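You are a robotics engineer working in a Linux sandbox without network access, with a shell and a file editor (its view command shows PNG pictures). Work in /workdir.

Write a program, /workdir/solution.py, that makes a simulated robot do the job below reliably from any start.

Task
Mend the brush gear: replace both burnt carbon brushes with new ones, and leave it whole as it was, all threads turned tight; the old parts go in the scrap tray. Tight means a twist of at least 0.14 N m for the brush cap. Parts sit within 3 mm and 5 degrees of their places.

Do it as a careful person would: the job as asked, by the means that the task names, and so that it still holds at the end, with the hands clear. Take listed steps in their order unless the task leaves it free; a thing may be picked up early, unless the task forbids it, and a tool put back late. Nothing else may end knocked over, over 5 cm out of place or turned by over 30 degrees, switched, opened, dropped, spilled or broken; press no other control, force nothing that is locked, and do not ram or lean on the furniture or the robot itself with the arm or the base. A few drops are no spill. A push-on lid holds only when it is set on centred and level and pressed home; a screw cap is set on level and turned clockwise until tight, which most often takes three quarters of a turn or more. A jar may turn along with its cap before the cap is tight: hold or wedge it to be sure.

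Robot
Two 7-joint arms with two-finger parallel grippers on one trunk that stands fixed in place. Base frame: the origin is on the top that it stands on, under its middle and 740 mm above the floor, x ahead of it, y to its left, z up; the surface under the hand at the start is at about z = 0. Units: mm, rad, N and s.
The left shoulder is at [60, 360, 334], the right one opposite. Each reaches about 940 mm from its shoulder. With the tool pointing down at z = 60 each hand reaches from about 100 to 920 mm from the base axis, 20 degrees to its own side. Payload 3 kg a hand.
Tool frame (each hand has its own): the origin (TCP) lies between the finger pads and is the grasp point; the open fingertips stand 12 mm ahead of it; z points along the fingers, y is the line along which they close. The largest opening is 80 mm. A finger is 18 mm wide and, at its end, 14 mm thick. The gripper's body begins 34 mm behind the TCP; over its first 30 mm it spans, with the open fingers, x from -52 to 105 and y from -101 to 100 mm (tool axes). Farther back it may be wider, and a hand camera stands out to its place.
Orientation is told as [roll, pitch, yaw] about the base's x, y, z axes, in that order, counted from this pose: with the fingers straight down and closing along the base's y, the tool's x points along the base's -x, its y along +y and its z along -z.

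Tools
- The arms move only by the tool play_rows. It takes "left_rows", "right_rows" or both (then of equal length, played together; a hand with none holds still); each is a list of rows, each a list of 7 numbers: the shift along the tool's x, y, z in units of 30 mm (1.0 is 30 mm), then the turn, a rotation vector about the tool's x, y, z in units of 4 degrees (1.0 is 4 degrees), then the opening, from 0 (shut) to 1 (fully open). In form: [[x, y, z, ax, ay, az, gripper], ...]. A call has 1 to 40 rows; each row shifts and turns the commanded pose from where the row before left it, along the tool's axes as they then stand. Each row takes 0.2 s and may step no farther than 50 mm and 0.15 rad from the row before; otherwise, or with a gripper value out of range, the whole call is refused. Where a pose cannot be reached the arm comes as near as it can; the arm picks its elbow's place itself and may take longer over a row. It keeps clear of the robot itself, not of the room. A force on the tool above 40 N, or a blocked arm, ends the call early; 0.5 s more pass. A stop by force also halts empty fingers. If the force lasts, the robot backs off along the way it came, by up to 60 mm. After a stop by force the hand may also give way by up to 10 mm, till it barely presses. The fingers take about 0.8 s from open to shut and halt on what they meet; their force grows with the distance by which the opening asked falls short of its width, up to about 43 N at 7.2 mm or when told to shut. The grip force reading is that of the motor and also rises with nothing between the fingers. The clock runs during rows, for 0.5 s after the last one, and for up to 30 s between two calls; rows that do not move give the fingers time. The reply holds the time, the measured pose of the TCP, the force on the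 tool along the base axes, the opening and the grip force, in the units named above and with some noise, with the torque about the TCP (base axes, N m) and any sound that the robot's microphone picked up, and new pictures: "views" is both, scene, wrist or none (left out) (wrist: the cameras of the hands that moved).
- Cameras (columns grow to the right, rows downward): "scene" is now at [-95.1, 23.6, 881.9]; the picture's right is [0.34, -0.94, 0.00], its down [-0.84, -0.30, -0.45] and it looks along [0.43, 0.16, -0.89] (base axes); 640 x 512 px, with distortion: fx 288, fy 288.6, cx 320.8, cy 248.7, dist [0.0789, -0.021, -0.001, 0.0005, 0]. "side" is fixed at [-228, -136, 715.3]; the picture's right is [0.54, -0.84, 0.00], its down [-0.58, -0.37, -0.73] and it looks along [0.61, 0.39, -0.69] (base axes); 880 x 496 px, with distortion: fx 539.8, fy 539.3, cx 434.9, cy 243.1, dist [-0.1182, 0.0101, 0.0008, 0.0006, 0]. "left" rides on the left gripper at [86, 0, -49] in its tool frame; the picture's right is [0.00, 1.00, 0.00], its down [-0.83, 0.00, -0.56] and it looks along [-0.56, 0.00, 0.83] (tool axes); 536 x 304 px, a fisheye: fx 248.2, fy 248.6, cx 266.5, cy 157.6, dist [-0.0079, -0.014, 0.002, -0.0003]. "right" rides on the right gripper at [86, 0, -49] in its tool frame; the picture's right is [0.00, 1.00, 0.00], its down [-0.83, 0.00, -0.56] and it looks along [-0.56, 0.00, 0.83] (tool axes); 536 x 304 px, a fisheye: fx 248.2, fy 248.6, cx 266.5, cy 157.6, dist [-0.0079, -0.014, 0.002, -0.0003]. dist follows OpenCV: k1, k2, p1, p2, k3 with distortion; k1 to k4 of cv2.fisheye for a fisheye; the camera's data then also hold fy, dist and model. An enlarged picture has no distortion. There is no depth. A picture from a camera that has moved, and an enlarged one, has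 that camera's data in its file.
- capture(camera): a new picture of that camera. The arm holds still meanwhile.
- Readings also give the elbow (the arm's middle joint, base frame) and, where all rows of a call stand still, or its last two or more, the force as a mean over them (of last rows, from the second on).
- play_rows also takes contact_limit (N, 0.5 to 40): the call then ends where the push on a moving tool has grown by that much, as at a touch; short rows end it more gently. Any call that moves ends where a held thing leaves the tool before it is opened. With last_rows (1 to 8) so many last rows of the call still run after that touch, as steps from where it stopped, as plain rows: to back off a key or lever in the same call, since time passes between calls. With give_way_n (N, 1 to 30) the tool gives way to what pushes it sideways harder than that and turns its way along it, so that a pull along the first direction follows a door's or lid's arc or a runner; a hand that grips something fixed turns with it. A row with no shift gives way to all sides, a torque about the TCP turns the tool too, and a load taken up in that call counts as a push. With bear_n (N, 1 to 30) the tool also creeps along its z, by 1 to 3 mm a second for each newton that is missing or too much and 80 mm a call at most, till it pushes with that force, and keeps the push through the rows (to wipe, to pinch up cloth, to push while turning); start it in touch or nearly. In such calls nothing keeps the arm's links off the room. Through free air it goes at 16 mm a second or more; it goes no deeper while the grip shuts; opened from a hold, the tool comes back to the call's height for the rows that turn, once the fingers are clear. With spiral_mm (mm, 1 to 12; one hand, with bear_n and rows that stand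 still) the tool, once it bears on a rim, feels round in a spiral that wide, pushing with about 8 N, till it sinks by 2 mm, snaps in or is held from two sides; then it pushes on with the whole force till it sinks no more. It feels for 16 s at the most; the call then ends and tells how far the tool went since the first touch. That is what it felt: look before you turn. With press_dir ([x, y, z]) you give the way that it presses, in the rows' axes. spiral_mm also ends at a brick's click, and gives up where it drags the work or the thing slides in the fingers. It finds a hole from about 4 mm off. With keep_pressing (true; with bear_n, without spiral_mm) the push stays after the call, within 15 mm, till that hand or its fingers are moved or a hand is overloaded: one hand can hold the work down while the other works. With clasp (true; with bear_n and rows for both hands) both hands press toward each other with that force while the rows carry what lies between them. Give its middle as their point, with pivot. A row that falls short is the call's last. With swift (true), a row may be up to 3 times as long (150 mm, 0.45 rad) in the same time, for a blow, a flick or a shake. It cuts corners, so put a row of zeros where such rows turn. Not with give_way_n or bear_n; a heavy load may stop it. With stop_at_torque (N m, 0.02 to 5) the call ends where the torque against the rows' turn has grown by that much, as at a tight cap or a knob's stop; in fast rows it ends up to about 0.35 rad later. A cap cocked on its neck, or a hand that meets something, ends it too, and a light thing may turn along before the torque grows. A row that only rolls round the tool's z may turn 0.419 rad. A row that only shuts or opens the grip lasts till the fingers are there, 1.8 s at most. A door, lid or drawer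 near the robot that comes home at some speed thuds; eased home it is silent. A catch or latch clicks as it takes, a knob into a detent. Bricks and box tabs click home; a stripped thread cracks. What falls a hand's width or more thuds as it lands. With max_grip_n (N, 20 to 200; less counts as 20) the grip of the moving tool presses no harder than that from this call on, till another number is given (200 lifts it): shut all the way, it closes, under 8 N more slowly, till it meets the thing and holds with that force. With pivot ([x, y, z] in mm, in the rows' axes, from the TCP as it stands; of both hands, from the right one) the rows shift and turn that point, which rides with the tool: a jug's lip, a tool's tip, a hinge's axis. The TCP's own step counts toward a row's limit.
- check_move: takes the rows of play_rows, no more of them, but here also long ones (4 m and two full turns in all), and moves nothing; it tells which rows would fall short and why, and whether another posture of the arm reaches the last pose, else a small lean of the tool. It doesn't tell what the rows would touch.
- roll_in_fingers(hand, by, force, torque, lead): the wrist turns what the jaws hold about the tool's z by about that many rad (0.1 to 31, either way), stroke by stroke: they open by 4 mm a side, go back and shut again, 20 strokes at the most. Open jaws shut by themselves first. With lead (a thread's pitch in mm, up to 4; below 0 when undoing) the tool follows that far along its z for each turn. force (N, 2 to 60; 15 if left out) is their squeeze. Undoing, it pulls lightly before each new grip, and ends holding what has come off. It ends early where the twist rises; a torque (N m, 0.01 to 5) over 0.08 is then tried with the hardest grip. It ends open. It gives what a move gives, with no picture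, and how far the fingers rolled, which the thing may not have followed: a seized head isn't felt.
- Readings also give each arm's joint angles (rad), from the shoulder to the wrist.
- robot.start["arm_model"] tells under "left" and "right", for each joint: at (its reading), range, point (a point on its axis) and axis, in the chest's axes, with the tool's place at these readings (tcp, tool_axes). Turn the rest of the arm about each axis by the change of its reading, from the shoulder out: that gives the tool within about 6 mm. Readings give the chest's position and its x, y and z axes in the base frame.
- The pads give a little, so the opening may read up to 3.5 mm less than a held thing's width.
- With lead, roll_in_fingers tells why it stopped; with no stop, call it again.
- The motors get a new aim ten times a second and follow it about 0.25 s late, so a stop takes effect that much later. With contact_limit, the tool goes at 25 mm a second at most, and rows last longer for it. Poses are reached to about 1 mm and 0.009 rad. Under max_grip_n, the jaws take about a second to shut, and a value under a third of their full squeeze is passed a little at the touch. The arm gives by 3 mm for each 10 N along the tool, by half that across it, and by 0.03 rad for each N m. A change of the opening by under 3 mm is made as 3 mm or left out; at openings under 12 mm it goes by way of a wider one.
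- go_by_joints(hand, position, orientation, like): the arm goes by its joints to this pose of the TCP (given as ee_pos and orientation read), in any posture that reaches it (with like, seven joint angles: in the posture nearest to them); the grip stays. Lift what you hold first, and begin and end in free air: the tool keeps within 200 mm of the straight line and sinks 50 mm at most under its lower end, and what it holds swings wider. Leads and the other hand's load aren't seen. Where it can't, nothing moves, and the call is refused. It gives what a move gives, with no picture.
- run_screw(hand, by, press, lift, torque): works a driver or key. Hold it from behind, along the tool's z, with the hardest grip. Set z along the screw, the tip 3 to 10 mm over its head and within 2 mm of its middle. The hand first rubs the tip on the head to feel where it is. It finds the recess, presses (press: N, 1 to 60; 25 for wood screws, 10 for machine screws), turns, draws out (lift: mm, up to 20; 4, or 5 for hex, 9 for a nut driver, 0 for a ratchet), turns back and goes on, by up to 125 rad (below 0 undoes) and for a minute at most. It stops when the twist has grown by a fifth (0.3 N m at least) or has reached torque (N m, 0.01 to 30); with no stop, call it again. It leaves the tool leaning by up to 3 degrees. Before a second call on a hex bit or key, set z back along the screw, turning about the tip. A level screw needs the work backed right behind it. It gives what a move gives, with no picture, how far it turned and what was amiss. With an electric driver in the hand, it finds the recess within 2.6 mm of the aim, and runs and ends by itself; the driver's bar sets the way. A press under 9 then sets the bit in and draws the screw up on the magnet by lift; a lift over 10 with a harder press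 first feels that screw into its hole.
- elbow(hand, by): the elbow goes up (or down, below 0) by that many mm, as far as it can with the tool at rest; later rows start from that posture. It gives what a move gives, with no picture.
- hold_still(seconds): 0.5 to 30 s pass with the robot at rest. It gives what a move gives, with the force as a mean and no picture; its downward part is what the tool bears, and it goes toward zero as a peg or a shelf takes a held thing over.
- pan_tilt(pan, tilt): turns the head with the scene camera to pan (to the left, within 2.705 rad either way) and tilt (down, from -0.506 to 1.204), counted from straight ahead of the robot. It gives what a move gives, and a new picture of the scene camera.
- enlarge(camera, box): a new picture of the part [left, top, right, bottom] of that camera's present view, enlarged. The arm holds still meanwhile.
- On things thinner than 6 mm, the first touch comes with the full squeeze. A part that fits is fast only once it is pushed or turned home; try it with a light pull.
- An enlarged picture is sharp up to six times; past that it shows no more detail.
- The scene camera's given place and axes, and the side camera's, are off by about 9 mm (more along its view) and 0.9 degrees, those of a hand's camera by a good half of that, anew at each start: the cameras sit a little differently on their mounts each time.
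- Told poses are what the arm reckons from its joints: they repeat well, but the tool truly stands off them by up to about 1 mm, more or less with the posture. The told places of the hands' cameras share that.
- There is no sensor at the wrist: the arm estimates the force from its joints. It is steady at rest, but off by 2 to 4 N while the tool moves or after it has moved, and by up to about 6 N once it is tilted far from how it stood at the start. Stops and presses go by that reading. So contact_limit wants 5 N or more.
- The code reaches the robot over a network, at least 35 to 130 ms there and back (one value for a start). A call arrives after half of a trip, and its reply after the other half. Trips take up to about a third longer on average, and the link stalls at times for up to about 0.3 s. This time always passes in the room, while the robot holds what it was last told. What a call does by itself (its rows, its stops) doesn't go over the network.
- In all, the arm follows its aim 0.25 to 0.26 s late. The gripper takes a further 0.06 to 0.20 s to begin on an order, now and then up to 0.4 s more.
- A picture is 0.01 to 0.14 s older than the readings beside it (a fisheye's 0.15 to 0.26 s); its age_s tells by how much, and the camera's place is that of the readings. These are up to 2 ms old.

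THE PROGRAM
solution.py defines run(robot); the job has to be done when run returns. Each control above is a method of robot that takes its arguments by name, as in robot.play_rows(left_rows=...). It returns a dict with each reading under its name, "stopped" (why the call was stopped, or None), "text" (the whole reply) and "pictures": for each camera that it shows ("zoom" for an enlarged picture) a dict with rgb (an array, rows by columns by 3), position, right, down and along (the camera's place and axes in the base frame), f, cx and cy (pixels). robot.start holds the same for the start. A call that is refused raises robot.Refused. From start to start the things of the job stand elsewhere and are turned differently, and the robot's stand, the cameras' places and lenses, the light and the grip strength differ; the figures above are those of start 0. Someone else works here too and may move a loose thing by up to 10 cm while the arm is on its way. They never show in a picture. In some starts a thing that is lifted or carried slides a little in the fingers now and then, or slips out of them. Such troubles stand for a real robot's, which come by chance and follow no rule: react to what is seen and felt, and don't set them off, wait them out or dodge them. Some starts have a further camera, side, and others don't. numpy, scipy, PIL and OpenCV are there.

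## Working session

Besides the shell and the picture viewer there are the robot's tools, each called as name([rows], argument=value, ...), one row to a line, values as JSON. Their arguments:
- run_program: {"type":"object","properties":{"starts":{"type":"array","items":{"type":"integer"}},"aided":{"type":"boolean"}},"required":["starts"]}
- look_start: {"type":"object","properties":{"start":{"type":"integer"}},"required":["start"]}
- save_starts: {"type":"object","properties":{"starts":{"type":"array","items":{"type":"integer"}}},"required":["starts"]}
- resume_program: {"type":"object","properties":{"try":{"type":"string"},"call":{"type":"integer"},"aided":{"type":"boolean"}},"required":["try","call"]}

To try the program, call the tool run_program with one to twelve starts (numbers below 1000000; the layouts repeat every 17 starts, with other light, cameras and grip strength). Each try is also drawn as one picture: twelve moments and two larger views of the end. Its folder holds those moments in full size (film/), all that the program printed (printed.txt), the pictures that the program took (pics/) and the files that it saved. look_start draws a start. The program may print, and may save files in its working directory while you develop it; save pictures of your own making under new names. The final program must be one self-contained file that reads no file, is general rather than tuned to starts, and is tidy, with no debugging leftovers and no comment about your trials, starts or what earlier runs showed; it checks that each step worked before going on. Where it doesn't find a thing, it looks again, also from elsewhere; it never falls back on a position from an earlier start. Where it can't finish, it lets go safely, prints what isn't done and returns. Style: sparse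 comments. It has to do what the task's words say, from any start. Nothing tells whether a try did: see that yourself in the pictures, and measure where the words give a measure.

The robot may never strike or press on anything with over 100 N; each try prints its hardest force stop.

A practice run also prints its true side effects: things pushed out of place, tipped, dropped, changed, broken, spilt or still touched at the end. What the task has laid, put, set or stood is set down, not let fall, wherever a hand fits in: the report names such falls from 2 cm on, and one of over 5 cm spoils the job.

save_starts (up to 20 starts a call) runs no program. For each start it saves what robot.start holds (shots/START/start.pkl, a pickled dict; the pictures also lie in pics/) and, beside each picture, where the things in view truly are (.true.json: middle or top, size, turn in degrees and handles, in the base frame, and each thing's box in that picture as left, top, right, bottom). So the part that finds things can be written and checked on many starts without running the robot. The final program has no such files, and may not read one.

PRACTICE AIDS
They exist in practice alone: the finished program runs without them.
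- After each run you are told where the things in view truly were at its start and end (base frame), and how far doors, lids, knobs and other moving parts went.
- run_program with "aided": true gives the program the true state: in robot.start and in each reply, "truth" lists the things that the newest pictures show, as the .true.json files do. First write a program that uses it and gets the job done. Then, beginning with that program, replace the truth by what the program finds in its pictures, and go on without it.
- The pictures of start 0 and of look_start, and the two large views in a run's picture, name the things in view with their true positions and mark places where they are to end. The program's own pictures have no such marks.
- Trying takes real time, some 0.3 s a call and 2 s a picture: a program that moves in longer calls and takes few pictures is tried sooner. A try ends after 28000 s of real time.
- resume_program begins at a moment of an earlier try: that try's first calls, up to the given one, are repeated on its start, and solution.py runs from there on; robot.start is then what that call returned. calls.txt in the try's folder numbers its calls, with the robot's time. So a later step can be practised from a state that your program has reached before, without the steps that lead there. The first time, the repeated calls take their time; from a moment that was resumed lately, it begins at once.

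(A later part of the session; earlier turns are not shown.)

```bash
cd /workdir && cat dev/coarse.py dev/calib.py dev/sight.py
```

```text
def stamp(votes, step, half, turns):
    """How well a rectangle covers the votes round each cell of a grid at its best turn, and that turn."""
    gap = max(step, 0.35 * min(half))
    count = math.ceil((np.hypot(*half) + 4 * gap) / step)
    cells = grid(-count, count + 1, -count, count + 1, 1, 0) * step
    scores = []
    for a in turns:
        out = (np.abs(cells @ rot_z(a))[..., :2] - half).max(-1)
        core, ring = out < 0, (out > gap) & (out < 3.5 * gap)
        scores.append(cv2.filter2D(votes.astype(np.float32), -1, core / core.sum() - ring / ring.sum()))
    return np.max(scores, 0), turns[np.argmax(scores, 0)]


def yellowness(rgb):
    r, g, b = np.moveaxis(rgb, -1, 0)
    return ramp(np.log(g / b), 0.45, 0.75) * ramp(np.log(r / g), 0.55, 0.4) * (r > 0.9 * g)


def spot_gear(view, near=None):
    """Rough pose of the gear from its yellow guard: x points away from the rotor."""
    if near is None:
        pts, turns = grid(0, 900, -500, 700, 4, 112), np.arange(0, math.pi, rad(5))
    else:
        pts, turns = grid(-140, 141, -140, 141, 4, 105) + near.p, near.yaw + np.radians(np.arange(-8, 9, 2))
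    px, seen = view.shows(pts)
    score, yaw = stamp(sample(yellowness(view.soft), px) * seen, 4, (58, 24), turns)
    best = np.unravel_index(score.argmax(), score.shape)
    if score[best] < 0.55:
        return None
    poses = [flat(*pts[best][:2], 0, yaw[best] + turn) for turn in ((0, math.pi) if near is None else (0,))]
    rotor = grid(-200, -120, -40, 41, 8, 10)
    return min(poses, key=lambda g: np.median(sample(view.soft.mean(-1), view.project(g(rotor)))))


def calibrate(ring, others, mount, rough):
    """Finds the gear and, in `mount`, the camera's error; `ring` are views that differ by a roll of the hand."""
    seen = []
    for view in ring:
        start = spot_gear(view, rough)
        if start is not None:
            pose, share = fit([view.coarser(0.5)], GEAR, start, FREE, 9)
            pose, share = fit([view], GEAR, pose, FREE, 3)
            if share > 0.5:
                seen.append((view, pose))
    if len(seen) < 3:
        return None
    pts = np.vstack([part.corners for part in GEAR[1:]])

    def misses(x):
        gear, own = flat(x[0], x[1], 0, x[2]), Pose(x[3:6], rotvec(x[6:]))
        return np.r_[np.ravel([view.project(gear(pts), view.told * own) - view.project(pose(pts)) for view, pose in seen]),
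                     x[3:6] / 6, x[6:] / 0.01]

    x = least_squares(misses, np.r_[rough.p[:2], rough.yaw, mount], loss="soft_l1", x_scale="jac").x
    mount[:] = x[3:]
    gear, _ = fit(ring + others, GEAR, flat(x[0], x[1], 0, x[2]), vec(5, 5, 0, 0, 0, 0.05), 5, mount)
    gear, share = fit(ring, GEAR, gear, vec(5, 5, 0, 0.001, 0.001, 0), 2.5, mount)
    return flat(*gear.p, gear.yaw) if share > 0.5 else None


LIKELY, SURE = 0.22, 0.5


def hues(rgb, tint):
    """Brightness, redness and yellowness as against the table top."""
    c = rgb / tint.astype(np.float32)
    return c.mean(-1), np.log(c[..., 0] / c[..., 1]), np.log(c[..., 1] / c[..., 2])


def paint(view, tint):
    light, red, yellow = hues(view.soft, tint)
    view.colour = {
        "dark": ramp(light, 0.8, 0.62) * ramp(abs(red), 0.2, 0.12) * ramp(yellow, 0.15, 0.03),
        "brass": np.maximum(ramp(yellow, 0.1, 0.3), ramp(view.soft[..., 0], 235, 250)),
        "red": ramp(red, 0.33, 0.45) * ramp(yellow, 0.1, 0.0),
        "rust": ramp(red, 0.1, 0.2) * ramp(red, 0.7, 0.55) * ramp(yellow, 0.35, 0.2),
    }


def bare_table(view, tint):
    light, red, yellow = hues(cv2.GaussianBlur(view.soft, (0, 0), 1.5), tint)
    slope = np.linalg.norm(view.slope, axis=-1)
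    even = (slope < max(0.035, 4.5 * view.grain)) & (light > 0.45) & (abs(red) < 0.1) & (abs(yellow - 0.03) < 0.15)
    even = cv2.morphologyEx((even * view.clear).astype(np.uint8), cv2.MORPH_OPEN, np.ones((3, 3)))
    _, label = cv2.connectedComponents(even, connectivity=4)
    area = np.bincount(label.ravel())
    keep = (area > 400) & (np.bincount(label.ravel(), yellow.ravel()) > -0.085 * area)
    keep[0] = False
    return cv2.morphologyEx(keep[label].astype(np.uint8), cv2.MORPH_CLOSE, np.ones((3, 3))) > 0


def depth_of(view, solids, grow=0.0):
    """For each pixel, the depth of the nearest of some (shape, pose) pairs."""
    depth = np.full((view.h, view.w), 1e4, np.float32)
    for shape, pose in solids:
        eye = pose.inv() * view.pose
        for part in shape:
            px = view.project(pose(part.corners))
            (x0, y0), (x1, y1) = np.clip([px.min(0) - 30, px.max(0) + 30], 0, [view.w, view.h]).astype(int)
            rays = np.dstack([(grid(x0, x1, y0, y1, 1, 0)[..., :2] - view.c) / view.f, np.ones((x1 - x0, y1 - y0))])
            keep = slice(None) if len(part.normals) < 12 else np.r_[:len(part.normals) - 2:4, -2, -1]
            rate = (rays @ (part.normals[keep] @ eye.R).T).astype(np.float32)
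            t = (part.offsets + grow - part.normals @ eye.p)[keep].astype(np.float32) / np.where(rate == 0, 1e-9, rate)
            enter, leave = np.where(rate < 0, t, 0).max(-1), np.where(rate >= 0, t, 1e4).min(-1)
            depth[y0:y1, x0:x1] = np.minimum(depth[y0:y1, x0:x1], np.where(enter < leave, enter, 1e4).T)
    return depth


def likeness(view, kind, pose, shifts):
    """How well a view shows a thing at each shift of its pose, and how much of it would be in sight."""
    pts, _, normal, _ = outline(view, kind.shape, pose)
    if len(pts) < 8:
        return np.zeros(len(shifts)), np.zeros(len(shifts))
    px, seen = view.shows(pose(pts) + shifts[:, None])
    edges = (ramp(edge_strength(view, px, normal), view.grain, view.grain + 0.1) * seen).sum(1) / (seen.sum(1) + 4)
    score = edges
    for part in kind.shape:
        if part.colour:
            px, part_seen = view.shows(pose(faces(view, kind.shape, part, pose)) + shifts[:, None])
            share = ((sample(view.colour[part.colour], px) * part_seen).sum(1) + 0.5) / (part_seen.sum(1) + 1)
            mere_stripe = part is not kind.shape[0] and pose.R[2, 2] < 0.5
            score = score * (0.5 + 0.5 * share if mere_stripe else share)
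    return score, seen.mean(1) * min(1.0, len(pts) / len(kind.shape[0].marks) * 3)


def rate(views, kind, pose, shifts=np.zeros((1, 3))):
    score, weight = np.array([likeness(view, kind, pose, shifts) for view in views]).transpose(1, 0, 2)
    return (score * weight ** 2).sum(0) / ((weight ** 2).sum(0) + 0.1)


def seeds(views, kind, rest, pts, off_plate):
    """For each cell of a grid, how much the views agree that a thing rests there."""
    def votes(colour, heights):
        total, count = 0, 0.3 * len(heights)
        for z in heights:
            for view in views:
                px, seen = view.shows(pts + z * UP)
                total, count = total + sample(view.colour[colour], px) * seen, count + seen
        return total / count

    pose = kind.resting(0, 0, 0, 0, kind.rests[rest])
    score, half, colours = 1.0, np.zeros(2), set()
    for part in kind.shape:
        box = pose(part.corners)
        if part.colour and np.hypot(*box.mean(0)[:2]) < 5:
            low, high = box[:, 2].min(), box[:, 2].max()
            score = score * votes(part.colour, [high] if high - low < 5 else low + (high - low) * vec(0.3, 0.8))
            half, colours = np.maximum(half, np.ptp(box, axis=0)[:2] / 2), colours | {part.colour}
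    if colours == {"dark"}:
        score = score * off_plate
    return stamp(score, 2 * kind.step, half, np.arange(0, math.pi, rad(15)))[0]


def match(views, kind, at, floor, span, rests=None):
    """The best resting pose of a thing within `span` of a place, and its score."""
    def sharpness(view):
        _, seen = view.shows(at + np.outer([floor + 10, floor + 45], UP))
        return seen.any() * view.f / np.linalg.norm(view.pose.p - at)

    views = sorted((view for view in views if sharpness(view) > 0), key=sharpness, reverse=True)[:4]
    if not views:
        return None, 0.0
    coarse = [view.coarser(1.6 / kind.step / sharpness(view)) for view in views[:3]]
    shifts = grid(-span, span + 0.1, -span, span + 0.1, kind.step, 0).reshape(-1, 3)
    tries = []
    for rest in range(len(kind.rests)) if rests is None else rests:
        reach = np.linalg.norm((kind.corners @ kind.rests[rest].T)[:, :2], axis=1).max()
        options = []
        for yaw in np.arange(0, max(kind.period[rest], 0.01), min(rad(15), 3.5 * kind.step / reach)):
            pose = kind.resting(at[0], at[1], floor, yaw, kind.rests[rest])
            score = rate(coarse, kind, pose, shifts)
            options.append((score.max(), pose.moved(shifts[score.argmax()])))
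        tries += sorted(options, key=lambda o: -o[0])[:2]
    top = max(score for score, _ in tries)
    poses = [fit(views, kind.shape, pose, span=2 * kind.step)[0] for score, pose in tries if score >= 0.7 * top]
    return max(((pose, rate(views, kind, pose)[0]) for pose in poses), key=lambda found: found[1])


def search(views, kind, room, middle, radius, count):
    """Where the views may show `count` things of a kind: poses with their scores, the likeliest first."""
    pts = grid(-radius, radius, -radius, radius, 2 * kind.step, 0) + vec(middle[0], middle[1], 0)
    pts[..., 2] = room.floor(pts)
    off_plate = ~room.on_plate(pts, 12) | (pts[..., 2] > PLATE_TOP)
    possible = room.bound[tuple(np.moveaxis(room.index(pts), -1, 0))] < 120
    for other in room.things:
        if other.kind is kind and other.pose is not None:
            possible &= np.linalg.norm((pts - other.pose.p)[..., :2], axis=-1) > kind.size
    found = []
    for rest in range(len(kind.rests)):
        if sum(score > SURE for _, score in found) >= count:
            break
        hint = seeds(views, kind, rest, pts, off_plate) * possible
        for _ in range(3 + 2 * count):
            for pose, score in found:
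                hint[np.linalg.norm((pts - pose.p)[..., :2], axis=-1) < kind.size * (score > SURE)] = 0
            cell = np.unravel_index(hint.argmax(), hint.shape)
            if hint[cell] < 0.15 or sum(score > SURE for _, score in found) >= count:
                break
            at = pts[cell]
            pose, score = match(views, kind, at * [1, 1, 0], at[2], 0.45 * kind.size, [rest])
            trace_seed(kind, rest, at, hint[cell], pose, score)
            hint[np.linalg.norm(pts - at, axis=-1) < 0.7 * kind.size] = 0
            if score > LIKELY:
                found.append((pose, score))
    best = []
    for pose, score in sorted(found, key=lambda f: -f[1]):
        if all(np.linalg.norm((pose.p - other.p)[:2]) > 0.8 * kind.size for other, _ in best):
            best.append((pose, score))
    return best[:count + 2]
```

```bash
cd /workdir && cat dev/room.py dev/arm.py dev/dbg.py dev/dbg_end.py
```

```text
CELL, TALL, LOW = 3.0, 400.0, 34.0
LEVELS = (300, 260, 220, 190, 160, 130, 110, 90, 75, 60, 50, 40, 32, 25, 18, 12, 6, 0)
PALM = np.array([(x, y, z) for x, z in ((-53, -46), (-40, -42), (-27, -36), (-14, -34), (0, -34), (14, -34), (27, -36), (40, -40))
                 for y in np.linspace(-100, 100, 18)]
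                + [(x, y, z) for x, z in ((55, -38), (70, -41), (86, -44), (100, -52)) for y in range(-30, 31, 12)]
                + [(r * math.cos(a), r * math.sin(a), z) for r, z in ((65, -110), (65, -180), (90, -260))
                   for a in np.radians(np.arange(0, 360, 20))], float)
TIP = np.array([(x, y, z) for x in range(-9, 10, 3)
                for y, z in ((0, 12), (4, 12), (7, 12), (10, 12), (14, 12), (15, 2), (18, -9), (30, -20), (45, -32))], float)


class Thing:
    def __init__(self, kind, pose):
        self.kind, self.pose = kind, pose


class Room:
    """The gear, the loose things of the job, and a bound on the height of everything else."""

    def __init__(self, gear, tint):
        self.gear, self.tint, self.things = gear, tint, []
        self.holders = [gear * flat(u, 0, 0, 0) for u in HOLDERS]
        self.cells = grid(-200, 950, -500, 800, CELL, 0)
        # What is not seen counts as tall behind the gear, where the leaflets stand.
        self.bound = np.where(gear.local(self.cells)[..., 1] < PLATE[2], TALL, LOW).astype(np.float32)
        self.bound[self.on_plate(self.cells, 4)] = 0

    def add(self, kind, pose):
        self.things.append(Thing(kind, pose))
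        return self.things[-1]

    def on_plate(self, pts, grow=0.0):
        return over(FRAME[0], self.gear, pts, grow)

    def floor(self, pts):
        """The height at which a thing would rest."""
        floor = np.maximum(PLATE_TOP * self.on_plate(pts), DECK_TOP * over(FRAME[1], self.gear, pts))
        for tray in self.things:
            if tray.kind is TRAY and tray.pose is not None:
                floor = np.maximum(floor, TRAY_FLOOR * over(TRAY.shape[0], tray.pose, pts))
        return floor

    def solids(self, but=None):
        loose = [(t.kind.shape, t.pose) for t in self.things if t.pose is not None and t is not but]
        return [(FRAME, self.gear)] + [(HOLDER, pose) for pose in self.holders] + loose

    def prepare(self, views, but=None):
        """Marks in each view its colours and what the known things hide."""
        for view in views:
            paint(view, self.tint)
            view.depth, view.levels = depth_of(view, self.solids(but)), {1: view}
        return views

    def carve(self, view):
        """Lowers the bound wherever the view sees through to the bare table or to a known thing."""
        free = depth_of(view, self.solids(), 2.5)
        free[free > 9e3] = 0
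        small = [(t.kind.shape, t.pose) for t in self.things if t.pose is not None and t.kind.size < 35 and t.pose.p[2] < 40]
        free[bare_table(view, self.tint) | (depth_of(view, small, 5) < 9e3)] = 1e4
        free = cv2.erode(free * view.clear, np.ones((2, 2)))
        cells = np.nonzero(self.bound > 0)
        pts, low = self.cells[cells], self.bound[cells]
        for z in LEVELS:
            left = np.flatnonzero(low > z)
            at = pts[left] + z * UP
            far = view.pose.local(at)[:, 2]
            low[left[(far > 20) & (far < 900) & (far < sample(free, view.project(at), cv2.INTER_NEAREST))]] = z
        self.bound[cells] = low

    def index(self, pts):
        at = np.round((pts[..., :2] - self.cells[0, 0, :2]) / CELL).astype(np.int32)
        return np.clip(at, 0, np.array(self.bound.shape) - 1)

    def heights(self, but=None):
        top = self.bound.copy()
        for shape, pose in self.solids(but):
            for part in shape:
                box, layer = pose(part.corners), np.zeros_like(top)
                cv2.fillConvexPoly(layer, cv2.convexHull(self.index(box)[:, ::-1].astype(np.int32)), float(box[:, 2].max()))
                top = np.maximum(top, layer)
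        return top

    def gauge(self, opening, load=None, but=None, margin=0):
        """A function that tells how far the hand and its load are above everything at a goal."""
        top = self.heights(but)
        tips = np.vstack([(TIP + [0, opening / 2, 0]) * [1, side, 1] for side in (-1, 1)])
        sets = [(tips, margin), (PALM, margin + 7)] + ([] if load is None else [(load, margin + 3)])
        sets = [(pts, cv2.dilate(top, disc(grow))) for pts, grow in sets]

        def gap(goal):
            pose = tool(goal)
            return min((at[:, 2] - under[tuple(self.index(at).T)]).min() for pts, under in sets for at in [pose(pts)])

        return gap

    def open_places(self, radius, near):
        """Places on the bare table with that much room round them, the roomy and near ones first."""
        room = cv2.distanceTransform((self.heights() < 1).astype(np.uint8), cv2.DIST_L2, 5)[::5, ::5] * CELL
        pts = self.cells[::5, ::5]
        cost = np.linalg.norm((pts - near)[..., :2], axis=-1) - 3 * np.minimum(room, radius + 20)
        return pts[room > radius][cost[room > radius].argsort()]


def over(part, pose, pts, grow=0.0):
    at = pose.local(pts)[..., :2]
    return ((at > part.corners.min(0)[:2] - grow) & (at < part.corners.max(0)[:2] + grow)).all(-1)


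def disc(radius):
    return cv2.getStructuringElement(cv2.MORPH_ELLIPSE, (2 * round(radius / CELL) + 1,) * 2)


FINGER = np.array([(x, y, z) for x in (-10, 10) for y, z in ((0, 13), (15, 13), (50, -34), (8, -34), (0, -10))], float)


class Trouble(Exception):
    """The job cannot go on."""


class Lost(Exception):
    """A thing is not where it should be: gone from its place or from the fingers."""


def tool(goal):
    """Tool pose of a goal [x, y, z, yaw, pitch]; a positive pitch raises the camera's side."""
    return Pose(goal[:3], rot_z(goal[3]) @ rotvec([0, goal[4], 0]) @ DOWN0)


def shifted(goal, shift):
    return np.r_[goal[:3] + shift, goal[3:]]


def backed(goal, by):
    return shifted(goal, -by * tool(goal).R[:, 2])


class Arm:
    def __init__(self, robot, side):
        self.robot, self.side = robot, side
        model = robot.start["arm_model"][side]
        self.shoulder = vec(*model["point"][0][:2])
        self.roll_range = model["range"][6]
        self.mount, self.span = np.zeros(6), None
        self.read(robot.start)
        self.axes = self.at.R
        pic = robot.start["pictures"][side]
        self.lens = self.at.inv() * camera_pose(pic)
        self.lens_f, self.lens_centre, self.frame = pic["f"], vec(pic["cx"], pic["cy"]), vec(*pic["rgb"].shape[1::-1])
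        self.opening = 80.0

    def read(self, reply):
        turn = Rotation.from_euler("xyz", reply[self.side + "_orientation"]).as_matrix()
        self.at = Pose(reply[self.side + "_ee_pos"], turn @ DOWN0)
        self.width = reply[self.side + "_width"]
        self.force = vec(*reply[self.side + "_force"])
        self.torque = vec(*reply[self.side + "_wrist_torque"])
        self.joints = reply[self.side + "_joint angles"]
        self.reply = reply
        return reply

    def heading(self, p):
        return math.atan2(p[1] - self.shoulder[1], p[0] - self.shoulder[0])

    def mid_yaw(self, p):
        return self.heading(p) - np.mean(self.roll_range)

    def goal(self, p, yaw, pitch=0.0):
        mid = self.mid_yaw(p)
        return np.r_[p, mid + wrap(yaw - mid), pitch]

    def goal_of(self, pose):
        R = pose.R @ DOWN0
        return self.goal(pose.p, math.atan2(-R[0, 1], R[1, 1]), math.atan2(-R[2, 0], R[2, 2]))

    def roll_margin(self, goal):
        return np.ptp(self.roll_range) / 2 - abs(goal[3] - self.mid_yaw(goal))

    @property
    def here(self):
        goal = self.goal_of(Pose(self.at.p, self.axes))
        near = self.heading(self.at.p) - self.joints[6]
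        goal[3] = near + wrap(goal[3] - near)
        return goal

    def rows(self, goals, step=45.0, turn=0.14, pause=0):
        rows, last, pose = [], self.here, Pose(self.at.p, self.axes)
        for goal in goals:
            d = goal - last
            if goal is not goals[-1] and np.abs(d * [1, 1, 1, 50, 50]).max() < 0.5:
                continue
            count = math.ceil(max(np.linalg.norm(d[:3]) / step, np.hypot(*d[3:]) / turn, 1e-6))
            for i in range(1, count + 1):
                nxt = tool(last + d * i / count)
                hop = pose.inv() * nxt
                spin = Rotation.from_matrix(hop.R).as_rotvec()
                rows.append([*(hop.p / 30), *(spin / rad(4)), self.opening / 80])
                pose = nxt
            last = goal
            rows += self.still(pause)
        return rows

    def play(self, rows, **options):
        """Plays rows; returns why they were stopped, or None."""
        rows = np.array(rows, float).tolist()
        for i in range(0, len(rows), 40):
            part = rows[i:i + 40]
            stopped = self.read(self.robot.play_rows(**{self.side + "_rows": part}, **options))["stopped"]
            for row in part:
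                self.axes = self.axes @ rotvec(vec(*row[3:6]) * rad(4))
            off = Rotation.from_matrix(self.axes.T @ self.at.R).magnitude()
            if off > 0.03 or "now the measured one" in self.reply["text"]:
                self.axes = self.at.R
            trace(self, part, options)
            if self.span and self.width < self.span - 4:
                self.span = None
                raise Lost
            if stopped:
                return stopped
        return None

    def can(self, *goals):
        if min(self.roll_margin(g) for g in goals) < -0.3:
            return False
        rows = np.array(self.rows(goals, 150.0, 0.7)).tolist()
        try:
            reply = self.robot.check_move(**{self.side + "_rows": rows})
        except self.robot.Refused:
            return False
        self.why = reply["text"]
        return self.side + " hand would fall short" not in reply

    def go(self, *goals, step=45.0, **options):
        return self.play(self.rows(goals, step), **options)

    def reach(self, *goals, within=4.0):
        """Goes through free air and makes sure that it has arrived."""
        self.play(self.rows(goals, pause=1))
        for _ in range(2):
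            if np.linalg.norm(self.at.p - goals[-1][:3]) > within / 2 or abs(self.here - goals[-1])[3:].max() > 0.02:
                self.play(self.rows(goals[-1:], pause=1))
        if np.linalg.norm(self.at.p - goals[-1][:3]) > within:
            raise Trouble("the arm cannot get to where it is needed")

    def still(self, count=1):
        return [[0, 0, 0, 0, 0, 0, self.opening / 80]] * count

    def open(self, opening):
        self.span = None
        if abs(opening - self.opening) > 1:
            self.opening = min(opening, 80.0)
            self.play(self.still())

    def shut(self, span, force=200):
        """Grips something that should be `span` wide."""
        self.opening = 0.0
        self.play(self.still(2), max_grip_n=force)
        if abs(self.width - span) > 3:
            raise Lost
        self.span = span

    def slide(self, shift, count, **options):
        """Shifts the commanded pose, whatever the tool's own may be."""
        return self.play([[*(shift @ self.axes / 30 / count), 0, 0, 0, self.opening / 80]] * count, **options)

    def roll(self, angle, lead=0.0, rate=0.41, **options):
        """Turns the tool about its own axis, clockwise as seen from behind, following a thread's lead."""
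        count = math.ceil(abs(angle) / rate)
        row = [0, 0, lead * angle / FULL / count / 30, 0, 0, angle / count / rad(4), self.opening / 80]
        return self.play([row] * count, **options)

    def look(self, at=None, size=0.0):
        """An enlarged picture of the hand's camera: wide, or of what lies within `size` of a point."""
        middle, half = self.lens_centre, 150.0
        if at is not None:
            q = (self.at * self.lens * Pose(self.mount[:3], rotvec(self.mount[3:]))).local(at)
            off = np.hypot(q[0], q[1]) + 1e-6
            middle = middle + self.lens_f * math.atan2(off, q[2]) * q[:2] / off
            half = np.clip(self.lens_f * math.atan(size / np.linalg.norm(q)), 45, half)
        middle = np.clip(middle, half, self.frame - half)
        box = np.r_[middle - half, middle + half].round().astype(int).tolist()
        view = View(self.robot.enlarge(camera=self.side, box=box)["pictures"]["zoom"], self.mount)
        for side in (-1, 1):
            view.cover(self.at((FINGER + [0, self.width / 2, 0]) * [1, side, 1]))
        return view


np.set_printoptions(suppress=True, precision=1, linewidth=200)
VERBOSE = True
LOGF = open('log.txt', 'w')
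TRUTH = []


def log(*a):
    print(*a, file=LOGF, flush=True)


def extra(rep):
    t = rep['text'].split('\n')
    return [l for l in t if not l.startswith(('left_', 'right_', 'chest', 'head', 'time', 'stops so far', 'right joints', 'left joints'))]


def trace(arm, rows, options):
    h = arm.here
    log(f"  t{arm.reply['time']:.1f} n{len(rows)} p{arm.at.p} y{math.degrees(h[3]):.1f} p{math.degrees(h[4]):.1f} w{arm.width} f{arm.force} tz{arm.torque[2]}", options or '', *[e.replace('; the commanded pose is now the measured one', '').split('; the commanded pose now')[0] for e in extra(arm.reply)])


def pstr(pose):
    return f"{pose.p} yaw{math.degrees(pose.yaw):.1f} z{(pose.R[:, 2] * 100).round()}"


NAMES = {'guard': 'brush guard', 'new brush': 'new carbon brush', 'burnt brush': 'burnt carbon brush'}


def tstr(job, kind, p):
    ts = [t for t in job.arm.truth if t['name'] == NAMES.get(kind.name, kind.name) and 'centre' in t]
    if not ts: return ''
    t = min(ts, key=lambda t: np.linalg.norm(vec(*t['centre'])[:2] - p[:2]))
    return f"TRUE {t['centre']} yaw{t['yaw']} tilt{t['tilt']}"


def trace_seed(kind, rest, at, m, pose, score):
    log(f'    seed {kind.name} {rest}@{at[0]:.0f},{at[1]:.0f}:{m:.2f}>{score:.2f}')


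def trace_glance(job, kind, pose, found, score):
    log('GLANCE', job.arm.pic_no, kind.name, pstr(pose), '->', found and pstr(found), f'{score:.2f}', tstr(job, kind, pose.p))
    keep('glance', job, kind=kind.name, pose=(pose.p, pose.R))


def trace_pose(what, job, kind, pose):
    log(what.upper(), kind.name, pstr(pose), tstr(job, kind, pose.p), job.arm.mount * [1, 1, 1, 1e3, 1e3, 1e3] if what == 'gear' else '')
    if what in ('lost', 'found'): print(what, kind.name, pstr(pose), job.arm.reply['time']); keep(what, job, kind=kind.name)


def trace_grip(job, grip, share, slid, slid_share):
    d = [Rotation.from_matrix(g.R @ job.grip.R.T).as_rotvec(degrees=True)[1] for g in (grip, slid)]
    log('GRIP', job.arm.pic_no, job.held.kind.name, job.grip.p, '->', grip.p - job.grip.p, f'{d[0]:.1f} {share:.2f} or', slid.p - job.grip.p, f'{d[1]:.1f} {slid_share:.2f}', pstr(job.arm.at * grip), tstr(job, job.held.kind, job.arm.at.p))
    keep('grip', job, kind=job.held.kind.name)


def trace_sits(job, thing, pose, share):
    log('SITS', job.arm.pic_no, thing.kind.name, pose.p - thing.pose.p, f'{share:.2f}', tstr(job, thing.kind, pose.p))
    keep('sits', job, kind=thing.kind.name)


def keep(what, job, **more):
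    import pickle
    P = lambda p: None if p is None else (p.p, p.R)
    r = job.room
    d = dict(what=what, call=CALLS[0], at=P(job.arm.at), width=job.arm.width, mount=job.arm.mount, grip=P(job.grip), truth=job.arm.truth, **more)
    if r is not None:
        d.update(gear=P(r.gear), tint=r.tint, things=[(t.kind.name, P(t.pose)) for t in r.things])
        if what == 'step' and 'guard' in more['name']: d['bound'] = r.bound.astype(np.int16)
    with open('keep.pkl', 'ab') as f: pickle.dump(d, f)


def trace_holder(job, k, holder, share):
    log('HOLDER', k, (holder.p - job.room.holders[k].p) @ job.arm.axes, f'{share:.2f}')


def trace_step(job, name):
    log('STEP', name, job.arm.reply['time'], 'call', CALLS[0])
    keep('step', job, name=name)
    if name == 'end': print('end', job.arm.reply['time'])


CALLS = [0]


class Counting:
    def __init__(self, robot):
        self._r = robot

    def __getattr__(self, name):
        f = getattr(self._r, name)
        if name in ('start', 'Refused'): return f
        def call(**k):
            CALLS[0] += 1
            r = f(**k)
            if name == 'enlarge':
                Arm.truth = r.get('truth', []); Arm.pic_no = CALLS[0]
            return r
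        return call


Arm.truth = []


_run = run


def run(robot):
    try:
        _run(Counting(robot))
    except Exception:
        import traceback
        log(traceback.format_exc()); print(traceback.format_exc().strip().split('\n')[-1])
```

```bash
cd /workdir && cat dev/hand.py dev/job.py
```

```text
CLEAR, HOVER, SLANT = 14.0, 48.0, rad(50)
APPROACH = [(40, -200, 340, 90), (0, 0, 340, 0)]
RING = [(0, 0, 230, yaw) for yaw in (-80, 5, 95, 185)]
BEYOND = [(230, 90, 290, 170), (130, 150, 290, 60)]
FURTHER = [(-20, 190, 290, -60), (-120, 60, 290, 100), (330, 150, 290, 20), (200, 260, 290, 0), (-150, -80, 340, 0)]


def upright(pose):
    return pose.R[2, 2] > 0.9


def squared(R, way):
    """The nearest orientation that has one of its axes along `way`."""
    axis = max([*R.T, *-R.T], key=lambda a: a @ way)
    return Rotation.align_vectors([way], [axis])[0].as_matrix() @ R


def apart(one, other):
    return np.linalg.norm((one - other) * [1, 1, 1, 40, 40])


class Handler:
    """Finds, takes, carries and sets down loose things with one hand."""

    def __init__(self, robot):
        self.robot, self.arm = robot, Arm(robot, "right")
        self.room = self.held = self.grip = None

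    @property
    def load(self):
        return None if self.held is None else self.grip(self.held.kind.skin)

    def route(self, goal, *then):
        """Goals that lead over everything to a goal, from which the arm can go on to `then`; or None."""
        arm, here = self.arm, self.arm.here
        gap = self.room.gauge(max(arm.width, arm.opening), self.load, margin=6)
        hub = np.r_[self.room.gear([0, 40, 0]), (here[3] + goal[3]) / 2, 0]
        for via in ([], [np.r_[here[:3], goal[3:]]], [np.r_[goal[:3], here[3:]]], [hub]):
            z = max(here[2], goal[2])
            stops = [np.r_[stop[:2], z, stop[3:]] for stop in (here, *via, goal)]
            line = np.vstack([np.linspace(a, b, 2 + int(np.abs((b - a) * [1, 1, 1, 110, 110]).max() / 9))
                              for a, b in zip(stops, stops[1:])])
            rise = max(0, CLEAR - min(map(gap, line)))
            path = [shifted(stop, rise * UP) for stop in stops] + [goal]
            if z + rise < 400:
                if arm.can(*path, *then):
                    return path
                if not via and not arm.can(hub + [0, 0, 250, 0, 0], goal, *then):
                    break
        return None

    def travel(self, goal):
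        path = self.route(goal)
        if path is None:
            raise Trouble("there is no way to where the hand is needed")
        self.arm.reach(*path)

    def shots(self, frame, stations):
        """Wide views from those of some stations (x, y, z, yaw in a frame) that the arm can reach."""
        views = []
        for *at, yaw in stations:
            goal = self.arm.goal(frame(at), frame.yaw + rad(yaw))
            path = self.route(goal) if self.room else [goal] * self.arm.can(goal)
            if path:
                self.arm.reach(*path, within=60)
                views.append(self.look())
        return views

    def look(self, at=None, size=0.0):
        view = self.arm.look(at, size)
        if self.held:
            view.cover(self.arm.at(self.load))
        return view

    def glance(self, kind, pose, span, but=None):
        """Looks from where the hand is for a thing near a pose; returns its pose and score."""
        box = pose(kind.corners)
        views = self.room.prepare([self.look(box.mean(0), 1.3 * kind.size + span + 15)], but)
        found, score = match(views, kind, pose.p * [1, 1, 0], box[:, 2].min(), span)
        trace_glance(self, kind, pose, found, score)
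        return found, score

    def look_closely(self, kind, pose):
        """Goes to see whether a thing really rests about there."""
        arm, box = self.arm, pose(kind.corners)
        for turn in (0, 80, -80):
            yaw = arm.heading(pose.p) + rad(turn)
            for back in (40, 110):
                at = np.r_[box.mean(0)[:2], box[:, 2].max()] + rot_z(yaw) @ [-back, 0, 90 + back / 2]
                path = self.route(arm.goal(at, yaw, -rad(back - 40) / 4))
                if path:
                    arm.reach(*path, within=30)
                    found, score = self.glance(kind, pose, 12)
                    if score > 0.38:
                        return found
                    break
        return None

    def pick_out(self, views, kind, middle, radius, count):
        """Poses of up to `count` things in some views; doubtful ones are looked at closely."""
        poses = []
        for pose, score in search(self.room.prepare(views), kind, self.room, middle, radius, count):
            if len(poses) < count:
                pose = pose if score > (0.35 if kind is TRAY else SURE) else self.look_closely(kind, pose)
                if pose is not None and all(np.linalg.norm(pose.p - other.p) > 11 for other in poses):
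                    poses.append(pose)
        return poses

    def find(self, thing, near):
        """Looks for a thing that has got away, first round `near` and then everywhere."""
        arm, gear = self.arm, self.room.gear
        thing.pose = None
        if self.held is thing:
            self.held = None
        if self.held is None:
            arm.open(80)
        trace_pose("lost", self, thing.kind, Pose(near, np.eye(3)))
        around = [(-50, 0, 250, 0), (-30, -40, 250, 100), (-30, 40, 250, -80)]
        rounds = [(flat(*near[:2], 0, arm.heading(near)), around, near, 200),
                  (gear, RING[::3] + BEYOND + APPROACH[::-1], gear([60, 60, 0]), 420), (gear, FURTHER, gear([60, 60, 0]), 480)]
        views = []
        for frame, stations, middle, radius in rounds:
            views += self.shots(frame, stations)
            for thing.pose in self.pick_out(views, thing.kind, middle, radius, 1):
                trace_pose("found", self, thing.kind, thing.pose)
                return
        raise Trouble(f"a {thing.kind.name} cannot be found")

    def level_grips(self, thing):
        """Grips from above, as (cost, goal, width)."""
        arm, kind, pose = self.arm, thing.kind, thing.pose
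        if kind.round:
            ways = [(arm.mid_yaw(pose.p) + rad(turn), kind.widths[0], 0) for turn in range(-120, 121, 30)]
        else:
            ways = [(math.atan2(side[1], side[0]) + turn, width, 0.5 * axis)
                    for axis, (side, width) in enumerate(zip(pose.R.T, kind.widths)) if width and abs(side[2]) < 0.3
                    for turn in (HALF / 2, -HALF / 2)]
        if upright(pose):
            places = [(pose([0, 0, kind.hold]), 0)]
        else:
            z = max(pose.p[2], pose(kind.corners)[:, 2].min() + 15)
            places = [(np.r_[pose([0, 0, along])[:2], z], abs(along) / 12) for along in range(-16, 17, 4)]
        return [(extra + more + abs(pitch) / 8, arm.goal(at, yaw, rad(pitch)), width)
                for at, more in places for yaw, width, extra in ways for pitch in (0, 12, -12, 25, -25, 35, -35)]

    def slanted_grips(self, thing):
        """The grip that lets the wrist stand a lying thing on its foot."""
        kind, pose = thing.kind, thing.pose
        at = np.r_[pose([0, 0, kind.corners[:, 2].max() - 6])[:2], max(pose.p[2], pose(kind.corners)[:, 2].min() + 16.5)]
        width = kind.widths[int(abs(pose.R[2, 1]) < abs(pose.R[2, 0]))]
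        return [(0, self.arm.goal(at, math.atan2(pose.R[1, 2], pose.R[0, 2]), SLANT), width)]

    def plan_grip(self, thing, grips):
        """The handiest of some grips that has room and is in reach, with the way there."""
        arm, ranked = self.arm, []
        gauge = functools.cache(lambda opening: self.room.gauge(opening, but=thing))
        for cost, goal, width in grips(thing):
            for play in (24, 12):
                gap = min(gauge(width + play)(backed(goal, back)) for back in (0, 15, 30))
                if gap > 0.5 and arm.roll_margin(goal) > -0.1:
                    cost += (play < 20) + max(0, 8 - gap) / 16 + 2 * max(0, 0.4 - arm.roll_margin(goal))
                    ranked.append((cost + 0.1 * abs(goal[3] - arm.here[3]), goal, width, width + play))
                    break
        for _, goal, width, opening in sorted(ranked, key=lambda r: r[0])[:30]:
            path = self.route(backed(goal, HOVER), goal)
            if path:
                return path, goal, width, opening
        return None

    def take(self, thing, grips):
        """Grips a thing after a last look at it; False if none of the grips will do."""
        arm = self.arm
        for _ in range(4):
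            plan = self.plan_grip(thing, grips)
            if plan is None:
                return False
            path, planned, width, arm.opening = plan
            arm.reach(*path)
            was, (pose, score) = thing.pose, self.glance(thing.kind, thing.pose, 9, thing)
            if score < 0.3:
                raise Lost
            thing.pose = pose
            if upright(pose) == upright(was):
                _, goal, width = min(grips(thing), key=lambda grip: apart(grip[1], planned))
                if apart(goal, planned) < 6:
                    arm.go(backed(goal, 30))
                    self.seize(thing, goal, width)
                    self.lift(12)
                    return True
        raise Lost

    def seize(self, thing, goal, width):
        arm = self.arm
        try:
            if arm.go(goal, step=10) or np.linalg.norm(arm.at.p - goal[:3]) > 3:
                raise Lost
            arm.shut(width)
        except Lost:
            self.let_go(width)
            raise
        grip = arm.at.inv() * thing.pose
        # The jaws centre and square what they shut on.
        self.held, self.grip = thing, Pose(grip.p * [1, 0, 1], grip.R if thing.kind.round else squared(grip.R, vec(0, 1, 0)))
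        thing.pose = None

    def lift(self, height):
        self.arm.slide(height * UP, math.ceil(height / 6))

    def let_go(self, width, back=40):
        self.arm.open(width + 18)
        self.held = None
        self.arm.go(backed(self.arm.here, back), step=20)

    def look_at_load(self):
        """Sees whether the held thing has slid in the fingers, and notes its pose there."""
        kind = self.held.kind
        view = self.arm.look(self.arm.at(self.load).mean(0), 1.3 * kind.size + 22)
        own = copy.copy(view)
        own.told = self.arm.at.inv() * view.told
        grip, share = fit([own], kind.shape, self.grip, SNUG, 2)
        starts = [Pose((0, 0, z), rotvec([0, a, 0])) * self.grip for z in (0, 5, 10) for a in (0, 0.15, -0.15)]
        slid, slid_share = max((fit([own], kind.shape, start, SLID, 3) for start in starts), key=lambda t: t[1])
        trace_grip(self, grip, share, slid, slid_share)
        self.grip = slid if slid_share > max(share + 0.15, 0.6) else grip
        view.cover(self.arm.at(self.load))
        return view

    def goal_for(self, pose):
        return self.arm.goal_of(pose * self.grip.inv())

    def set_down(self, pose):
        """Lowers the held thing till it bears at a pose, and lets go of it."""
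        arm, thing = self.arm, self.held
        self.travel(shifted(self.goal_for(pose), 22 * UP))
        self.look_at_load()
        goal = self.goal_for(pose)
        arm.go(shifted(goal, 6 * UP), step=10)
        arm.go(shifted(goal, -8 * UP), step=1.5, contact_limit=6)
        thing.pose = pose
        self.let_go(arm.width)

    def park(self, rest=ON_END, suits=lambda pose: True):
        """Sets the held thing down on an open part of the table."""
        arm, kind = self.arm, self.held.kind
        gap, room_for = self.room.gauge(arm.width + 24, margin=3), self.room.gauge(0, self.load, margin=12)
        yaws = arm.here[3] + np.radians([0, 45, -45, 90, -90, 135, -135, 180]) - self.goal_for(kind.resting(0, 0, 0, 0, rest))[3]
        failed = []
        for at in self.room.open_places(min(kind.size, 25) + 20, self.room.gear([0, 50, 0])):
            if not 300 < math.dist(at[:2], arm.shoulder) < 760 or any(math.dist(at, other) < 50 for other in failed):
                continue
            options = [(pose, self.goal_for(pose)) for pose in (kind.resting(*at, yaw, rest) for yaw in yaws)]
            options = [(pose, goal) for pose, goal in options
                       if arm.roll_margin(goal) > 0.3 and gap(goal) > 1 and room_for(goal) > -2 and suits(pose)]
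            for pose, goal in options[:2]:
                if self.route(shifted(goal, 22 * UP), goal, backed(goal, HOVER)):
                    return self.set_down(pose)
            failed += [at] * bool(options)
        raise Trouble(f"there is no room to set the {kind.name} down")

    def fetch(self, thing, lean=0.0):
        """Takes a thing upright in a hand that leans by `lean` at most, setting it down in between if need be."""
        def erectable(pose):
            _, goal, _ = self.slanted_grips(Thing(thing.kind, pose))[0]
            return math.cos(goal[3] - self.arm.heading(goal)) < 0.3 and self.arm.roll_margin(goal) > 0.4 and gap(goal) > 1.5

        for _ in range(5):
            if not upright(thing.pose) and self.take(thing, self.slanted_grips):
                self.park()
            elif not self.take(thing, self.level_grips):
                raise Trouble(f"the hand cannot get at a {thing.kind.name}")
            elif not upright(self.arm.at * self.grip):
                gap = self.room.gauge(45, margin=6)
                self.park(squared((self.arm.at * self.grip).R, UP), erectable)
            elif abs(self.arm.here[4]) > lean + 0.05:
                self.park()
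            else:
                return
        raise Trouble(f"a {thing.kind.name} cannot be stood up")

    def insist(self, thing, first, again=None):
        """Does something with a thing; whenever the thing gets away, finds it and tries again."""
        for action in [first] + [again or first] * 4:
            try:
                return action()
            except Lost:
                self.find(thing, self.arm.at.p if thing.pose is None else thing.pose.p)
        raise Trouble(f"a {thing.kind.name} keeps getting away")


STROKE, TIGHT, GENTLE_GRIP = rad(270), 0.3, 28


class Job(Handler):
    def __init__(self, robot):
        super().__init__(robot)
        self.guard = self.tray = None
        self.caps, self.burnt, self.new = [], [], []

    def steps(self):
        yield "finding the parts", self.survey
        yield "taking off the guard", self.take_off_guard
        for verb, step in (("unscrewing cap", self.unscrew), ("scrapping burnt brush", self.scrap),
                           ("fitting new brush", self.fit_brush), ("screwing on cap", self.screw_on)):
            for k in (0, 1):
                yield f"{verb} {k + 1}", functools.partial(step, k)
        yield "putting the guard back", self.put_on_guard

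    def park_left_arm(self):
        left = Arm(self.robot, "left")
        left.reach(*[np.r_[left.shoulder + 480 * vec(math.cos(a), math.sin(a)), 480, a, 0] for a in np.radians([30, 70, 110])],
                   within=40)
        a = rad(152)
        try:
            self.robot.go_by_joints(hand="left", position=[*(left.shoulder + 520 * vec(math.cos(a), math.sin(a))), 480],
                                    orientation=[0, 0, a], like=[-a, 0.1, 0, 1.5, 0, 1.4, 0])
        except self.robot.Refused:
            pass

    def spot(self):
        """Rough pose of the gear, from the head's camera."""
        for pan in (None, 0.0, 0.7, -0.5):
            if pan is not None:
                self.robot.pan_tilt(pan=pan, tilt=1.1)
            gear = spot_gear(View(self.robot.enlarge(camera="scene", box=[120, 60, 520, 420])["pictures"]["zoom"]))
            if gear is not None:
                return gear
        raise Trouble("the brush gear cannot be seen")

    def survey(self):
        arm = self.arm
        self.park_left_arm()
        arm.reach(shifted(arm.here, UP * max(0, 340 - arm.at.p[2])))
        rough = self.spot()
        views = self.shots(rough, APPROACH)
        ring = self.shots(rough, RING)
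        views += self.shots(rough, BEYOND)
        gear = calibrate(ring, views, arm.mount, rough)
        if gear is None:
            raise Trouble("the brush gear cannot be made out")
        views += ring
        room = self.room = Room(gear, np.median(np.vstack([v.soft[:380][v.clear[:380] > 0] for v in ring]), 0))
        self.guard = room.add(GUARD, gear)
        self.caps = [room.add(CAP, holder.moved(CAP_SEAT * UP)) for holder in room.holders]
        self.burnt = [room.add(BURNT, holder.moved(BRUSH_SEAT * UP)) for holder in room.holders]
        trace_pose("gear", self, GUARD, gear)
        for view in views:
            room.carve(view)
        for stations in ([], FURTHER):
            more = self.shots(gear, stations)
            views += more
            for view in more:
                room.carve(view)
            if self.tray is None:
                for pose in self.pick_out(views, TRAY, gear([120, 60, 0]), 400, 1):
                    self.tray = room.add(TRAY, pose)
            self.new += [room.add(NEW, pose) for pose in self.pick_out(views, NEW, gear([80, 80, 0]), 420, 2 - len(self.new))]
            if self.tray and len(self.new) == 2:
                break
        else:
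            raise Trouble("the scrap tray and two new brushes cannot all be found")
        for view in views:
            room.carve(view)
        for thing in [self.tray] + self.new:
            trace_pose("seen", self, thing.kind, thing.pose)

    def take_from_gear(self, thing, yaw, width, play):
        arm = self.arm
        goal = arm.goal(thing.pose([0, 0, thing.kind.hold]), yaw)
        arm.opening = width + play
        self.travel(backed(goal, 45))
        arm.go(backed(goal, 25))
        self.seize(thing, goal, width)

    def clear_away(self, thing):
        if self.room.on_plate(thing.pose(thing.kind.corners), 5).any():
            self.fetch(thing, rad(35))
            self.park()

    def sits(self, thing):
        """Whether a look shows a thing at the height of its seat."""
        box = thing.pose(thing.kind.corners)
        views = self.room.prepare([self.look(box.mean(0), thing.kind.size + 20)], thing)
        pose, share = max((fit(views, thing.kind.shape, thing.pose.moved(z * UP), SEATED, 3) for z in (0, 4, 8)),
                          key=lambda found: found[1])
        trace_sits(self, thing, pose, share)
        return share > 0.4 and abs(pose.p[2] - thing.pose.p[2]) < 2.5

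    def take_off_guard(self):
        def lift_off():
            self.take_from_gear(self.guard, self.room.gear.yaw, GUARD.widths[1], 26)
            self.lift(48)
            self.park()

        self.insist(self.guard, lift_off, lambda: self.clear_away(self.guard))

    def unscrew(self, k):
        arm, cap = self.arm, self.caps[k]

        def twist_off():
            self.take_from_gear(cap, arm.mid_yaw(cap.pose.p) - STROKE / 2, CAP.widths[0], 14)
            for stroke in range(12):
                arm.roll(-STROKE, CAP_LEAD)
                if stroke >= 3:
                    z = arm.at.p[2]
                    arm.slide(4 * UP, 2)
                    if arm.at.p[2] > z + 2.5:
                        self.lift(22)
                        return self.park()
                    arm.slide(-4 * UP, 2)
                arm.open(46)
                arm.roll(STROKE)
                arm.shut(CAP.widths[0])
            raise Trouble("a cap does not come off")

        self.insist(cap, twist_off, lambda: self.clear_away(cap))

    def scrap(self, k):
        brush = self.burnt[k]

        def pull_out():
            self.take_from_gear(brush, self.room.gear.yaw + HALF / 2, BURNT.widths[0], 18)
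            self.lift(42)
            self.put_in_tray(k)

        def gather():
            if not over(TRAY.shape[0], self.tray.pose, brush.pose(BURNT.corners)).all():
                if not self.take(brush, self.level_grips):
                    raise Trouble("the hand cannot get at a burnt brush")
                self.put_in_tray(k)

        self.insist(brush, pull_out, gather)

    def put_in_tray(self, k):
        arm, tray = self.arm, self.tray
        rest = squared((arm.at * self.grip).R, UP)
        for _ in range(4):
            pose = BURNT.resting(*tray.pose([(-26, 26)[k], 0, TRAY_FLOOR]), 0, rest)
            self.travel(shifted(self.goal_for(pose), 95 * UP))
            was, (seen, score) = tray.pose, self.glance(TRAY, tray.pose, 16, tray)
            if score < 0.3:
                self.find(tray, was.p)
            elif np.linalg.norm(seen.p - was.p) > 12:
                tray.pose = seen
            else:
                return self.set_down(pose)
        raise Trouble("the scrap tray does not stay in its place")

    def fit_brush(self, k):
        arm, brush, holder = self.arm, self.new[k], self.room.holders[k]

        def push_in():
            self.fetch(brush, rad(25))
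            seat = max((holder * flat(0, 0, BRUSH_SEAT, turn) for turn in (0, HALF)),
                       key=lambda pose: arm.roll_margin(self.goal_for(pose)))
            for _ in range(4):
                self.travel(shifted(self.goal_for(seat), 54 * UP))
                slot, share = fit([self.look_at_load()], HOLDER, holder, vec(2, 2, 0, 0, 0, 0), 2)
                trace_holder(self, k, slot, share)
                goal = self.goal_for(seat.moved((slot.p - holder.p) * (share > 0.5)))
                arm.go(shifted(goal, 43 * UP), step=10)
                arm.go(shifted(goal, 34 * UP), step=5)
                arm.go(shifted(goal, -2 * UP), step=2, contact_limit=6)
                if arm.at.p[2] > goal[2] + 3:
                    arm.play(arm.still(2), bear_n=10, spiral_mm=3, press_dir=(-UP @ arm.axes).tolist())
                if arm.at.p[2] < goal[2] + 3:
                    brush.pose = seat
                    self.let_go(arm.width)
                    if self.sits(brush):
                        return
                    raise Lost
                self.lift(goal[2] + 45 - arm.at.p[2])
            raise Trouble("a new brush does not go into its holder")

        self.insist(brush, push_in)

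    def screw_on(self, k):
        arm, cap = self.arm, self.caps[k]
        seat = self.room.holders[k].moved(CAP_SEAT * UP)
        start = arm.mid_yaw(seat.p) + STROKE / 2

        def set_on():
            self.fetch(cap)
            turned = Pose(seat.p, rot_z(start - self.goal_for(seat)[3]) @ seat.R)
            for _ in range(3):
                self.travel(shifted(self.goal_for(turned), 42 * UP))
                self.look_at_load()
                goal = self.goal_for(turned)
                arm.go(shifted(goal, 28 * UP), step=10)
                arm.go(shifted(goal, 4 * UP), step=2, contact_limit=5)
                if arm.at.p[2] < goal[2] + 13:
                    return
            raise Trouble("a cap does not go onto its neck")

        self.insist(cap, set_on)
        stops = 0
        for stroke in range(14):
            arm.shut(CAP.widths[0], GENTLE_GRIP)
            stopped = arm.roll(STROKE, 0, 0.41 if stroke < 3 and not stops else 0.2, bear_n=5, stop_at_torque=TIGHT)
            stops = 0 if not stopped else stops + 1 if start - arm.here[3] < rad(35) else 1
            arm.open(46)
            if stops > 1:
                cap.pose = seat
                self.let_go(CAP.widths[0] - 9)
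                if self.sits(cap):
                    return
                raise Trouble("a cap sticks before it is down")
            arm.roll(arm.here[3] - start)
            arm.go(np.r_[seat([0, 0, CAP.hold + max(0, 7 - 1.5 * stroke)]), start, 0])
        raise Trouble("a cap does not tighten")

    def put_on_guard(self):
        arm, guard = self.arm, self.guard

        def press_on():
            self.fetch(guard)
            seat = min((self.room.gear * flat(0, 0, 0, turn) for turn in (0, HALF)),
                       key=lambda pose: abs(self.goal_for(pose)[3] - arm.here[3]))
            for _ in range(3):
                self.travel(shifted(self.goal_for(seat), 54 * UP))
                self.look_at_load()
                goal = self.goal_for(seat)
                arm.go(shifted(goal, 40 * UP), step=10)
                if not arm.go(shifted(goal, 10 * UP), step=5, contact_limit=8):
                    arm.play(arm.still(12), bear_n=28)
                    if "snap" in arm.reply["text"]:
                        guard.pose = seat
                        self.let_go(arm.width, 70)
                        self.sits(guard)
                        return
                self.lift(goal[2] + 50 - arm.at.p[2])
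            raise Trouble("the guard does not snap home")

        self.insist(guard, press_on)


def run(robot):
    job = Job(robot)
    for name, step in job.steps():
        trace_step(job, name)
        step()
    job.travel(job.arm.goal(job.room.gear([0, 0, 260]), job.arm.here[3]))
    trace_step(job, "end")
```

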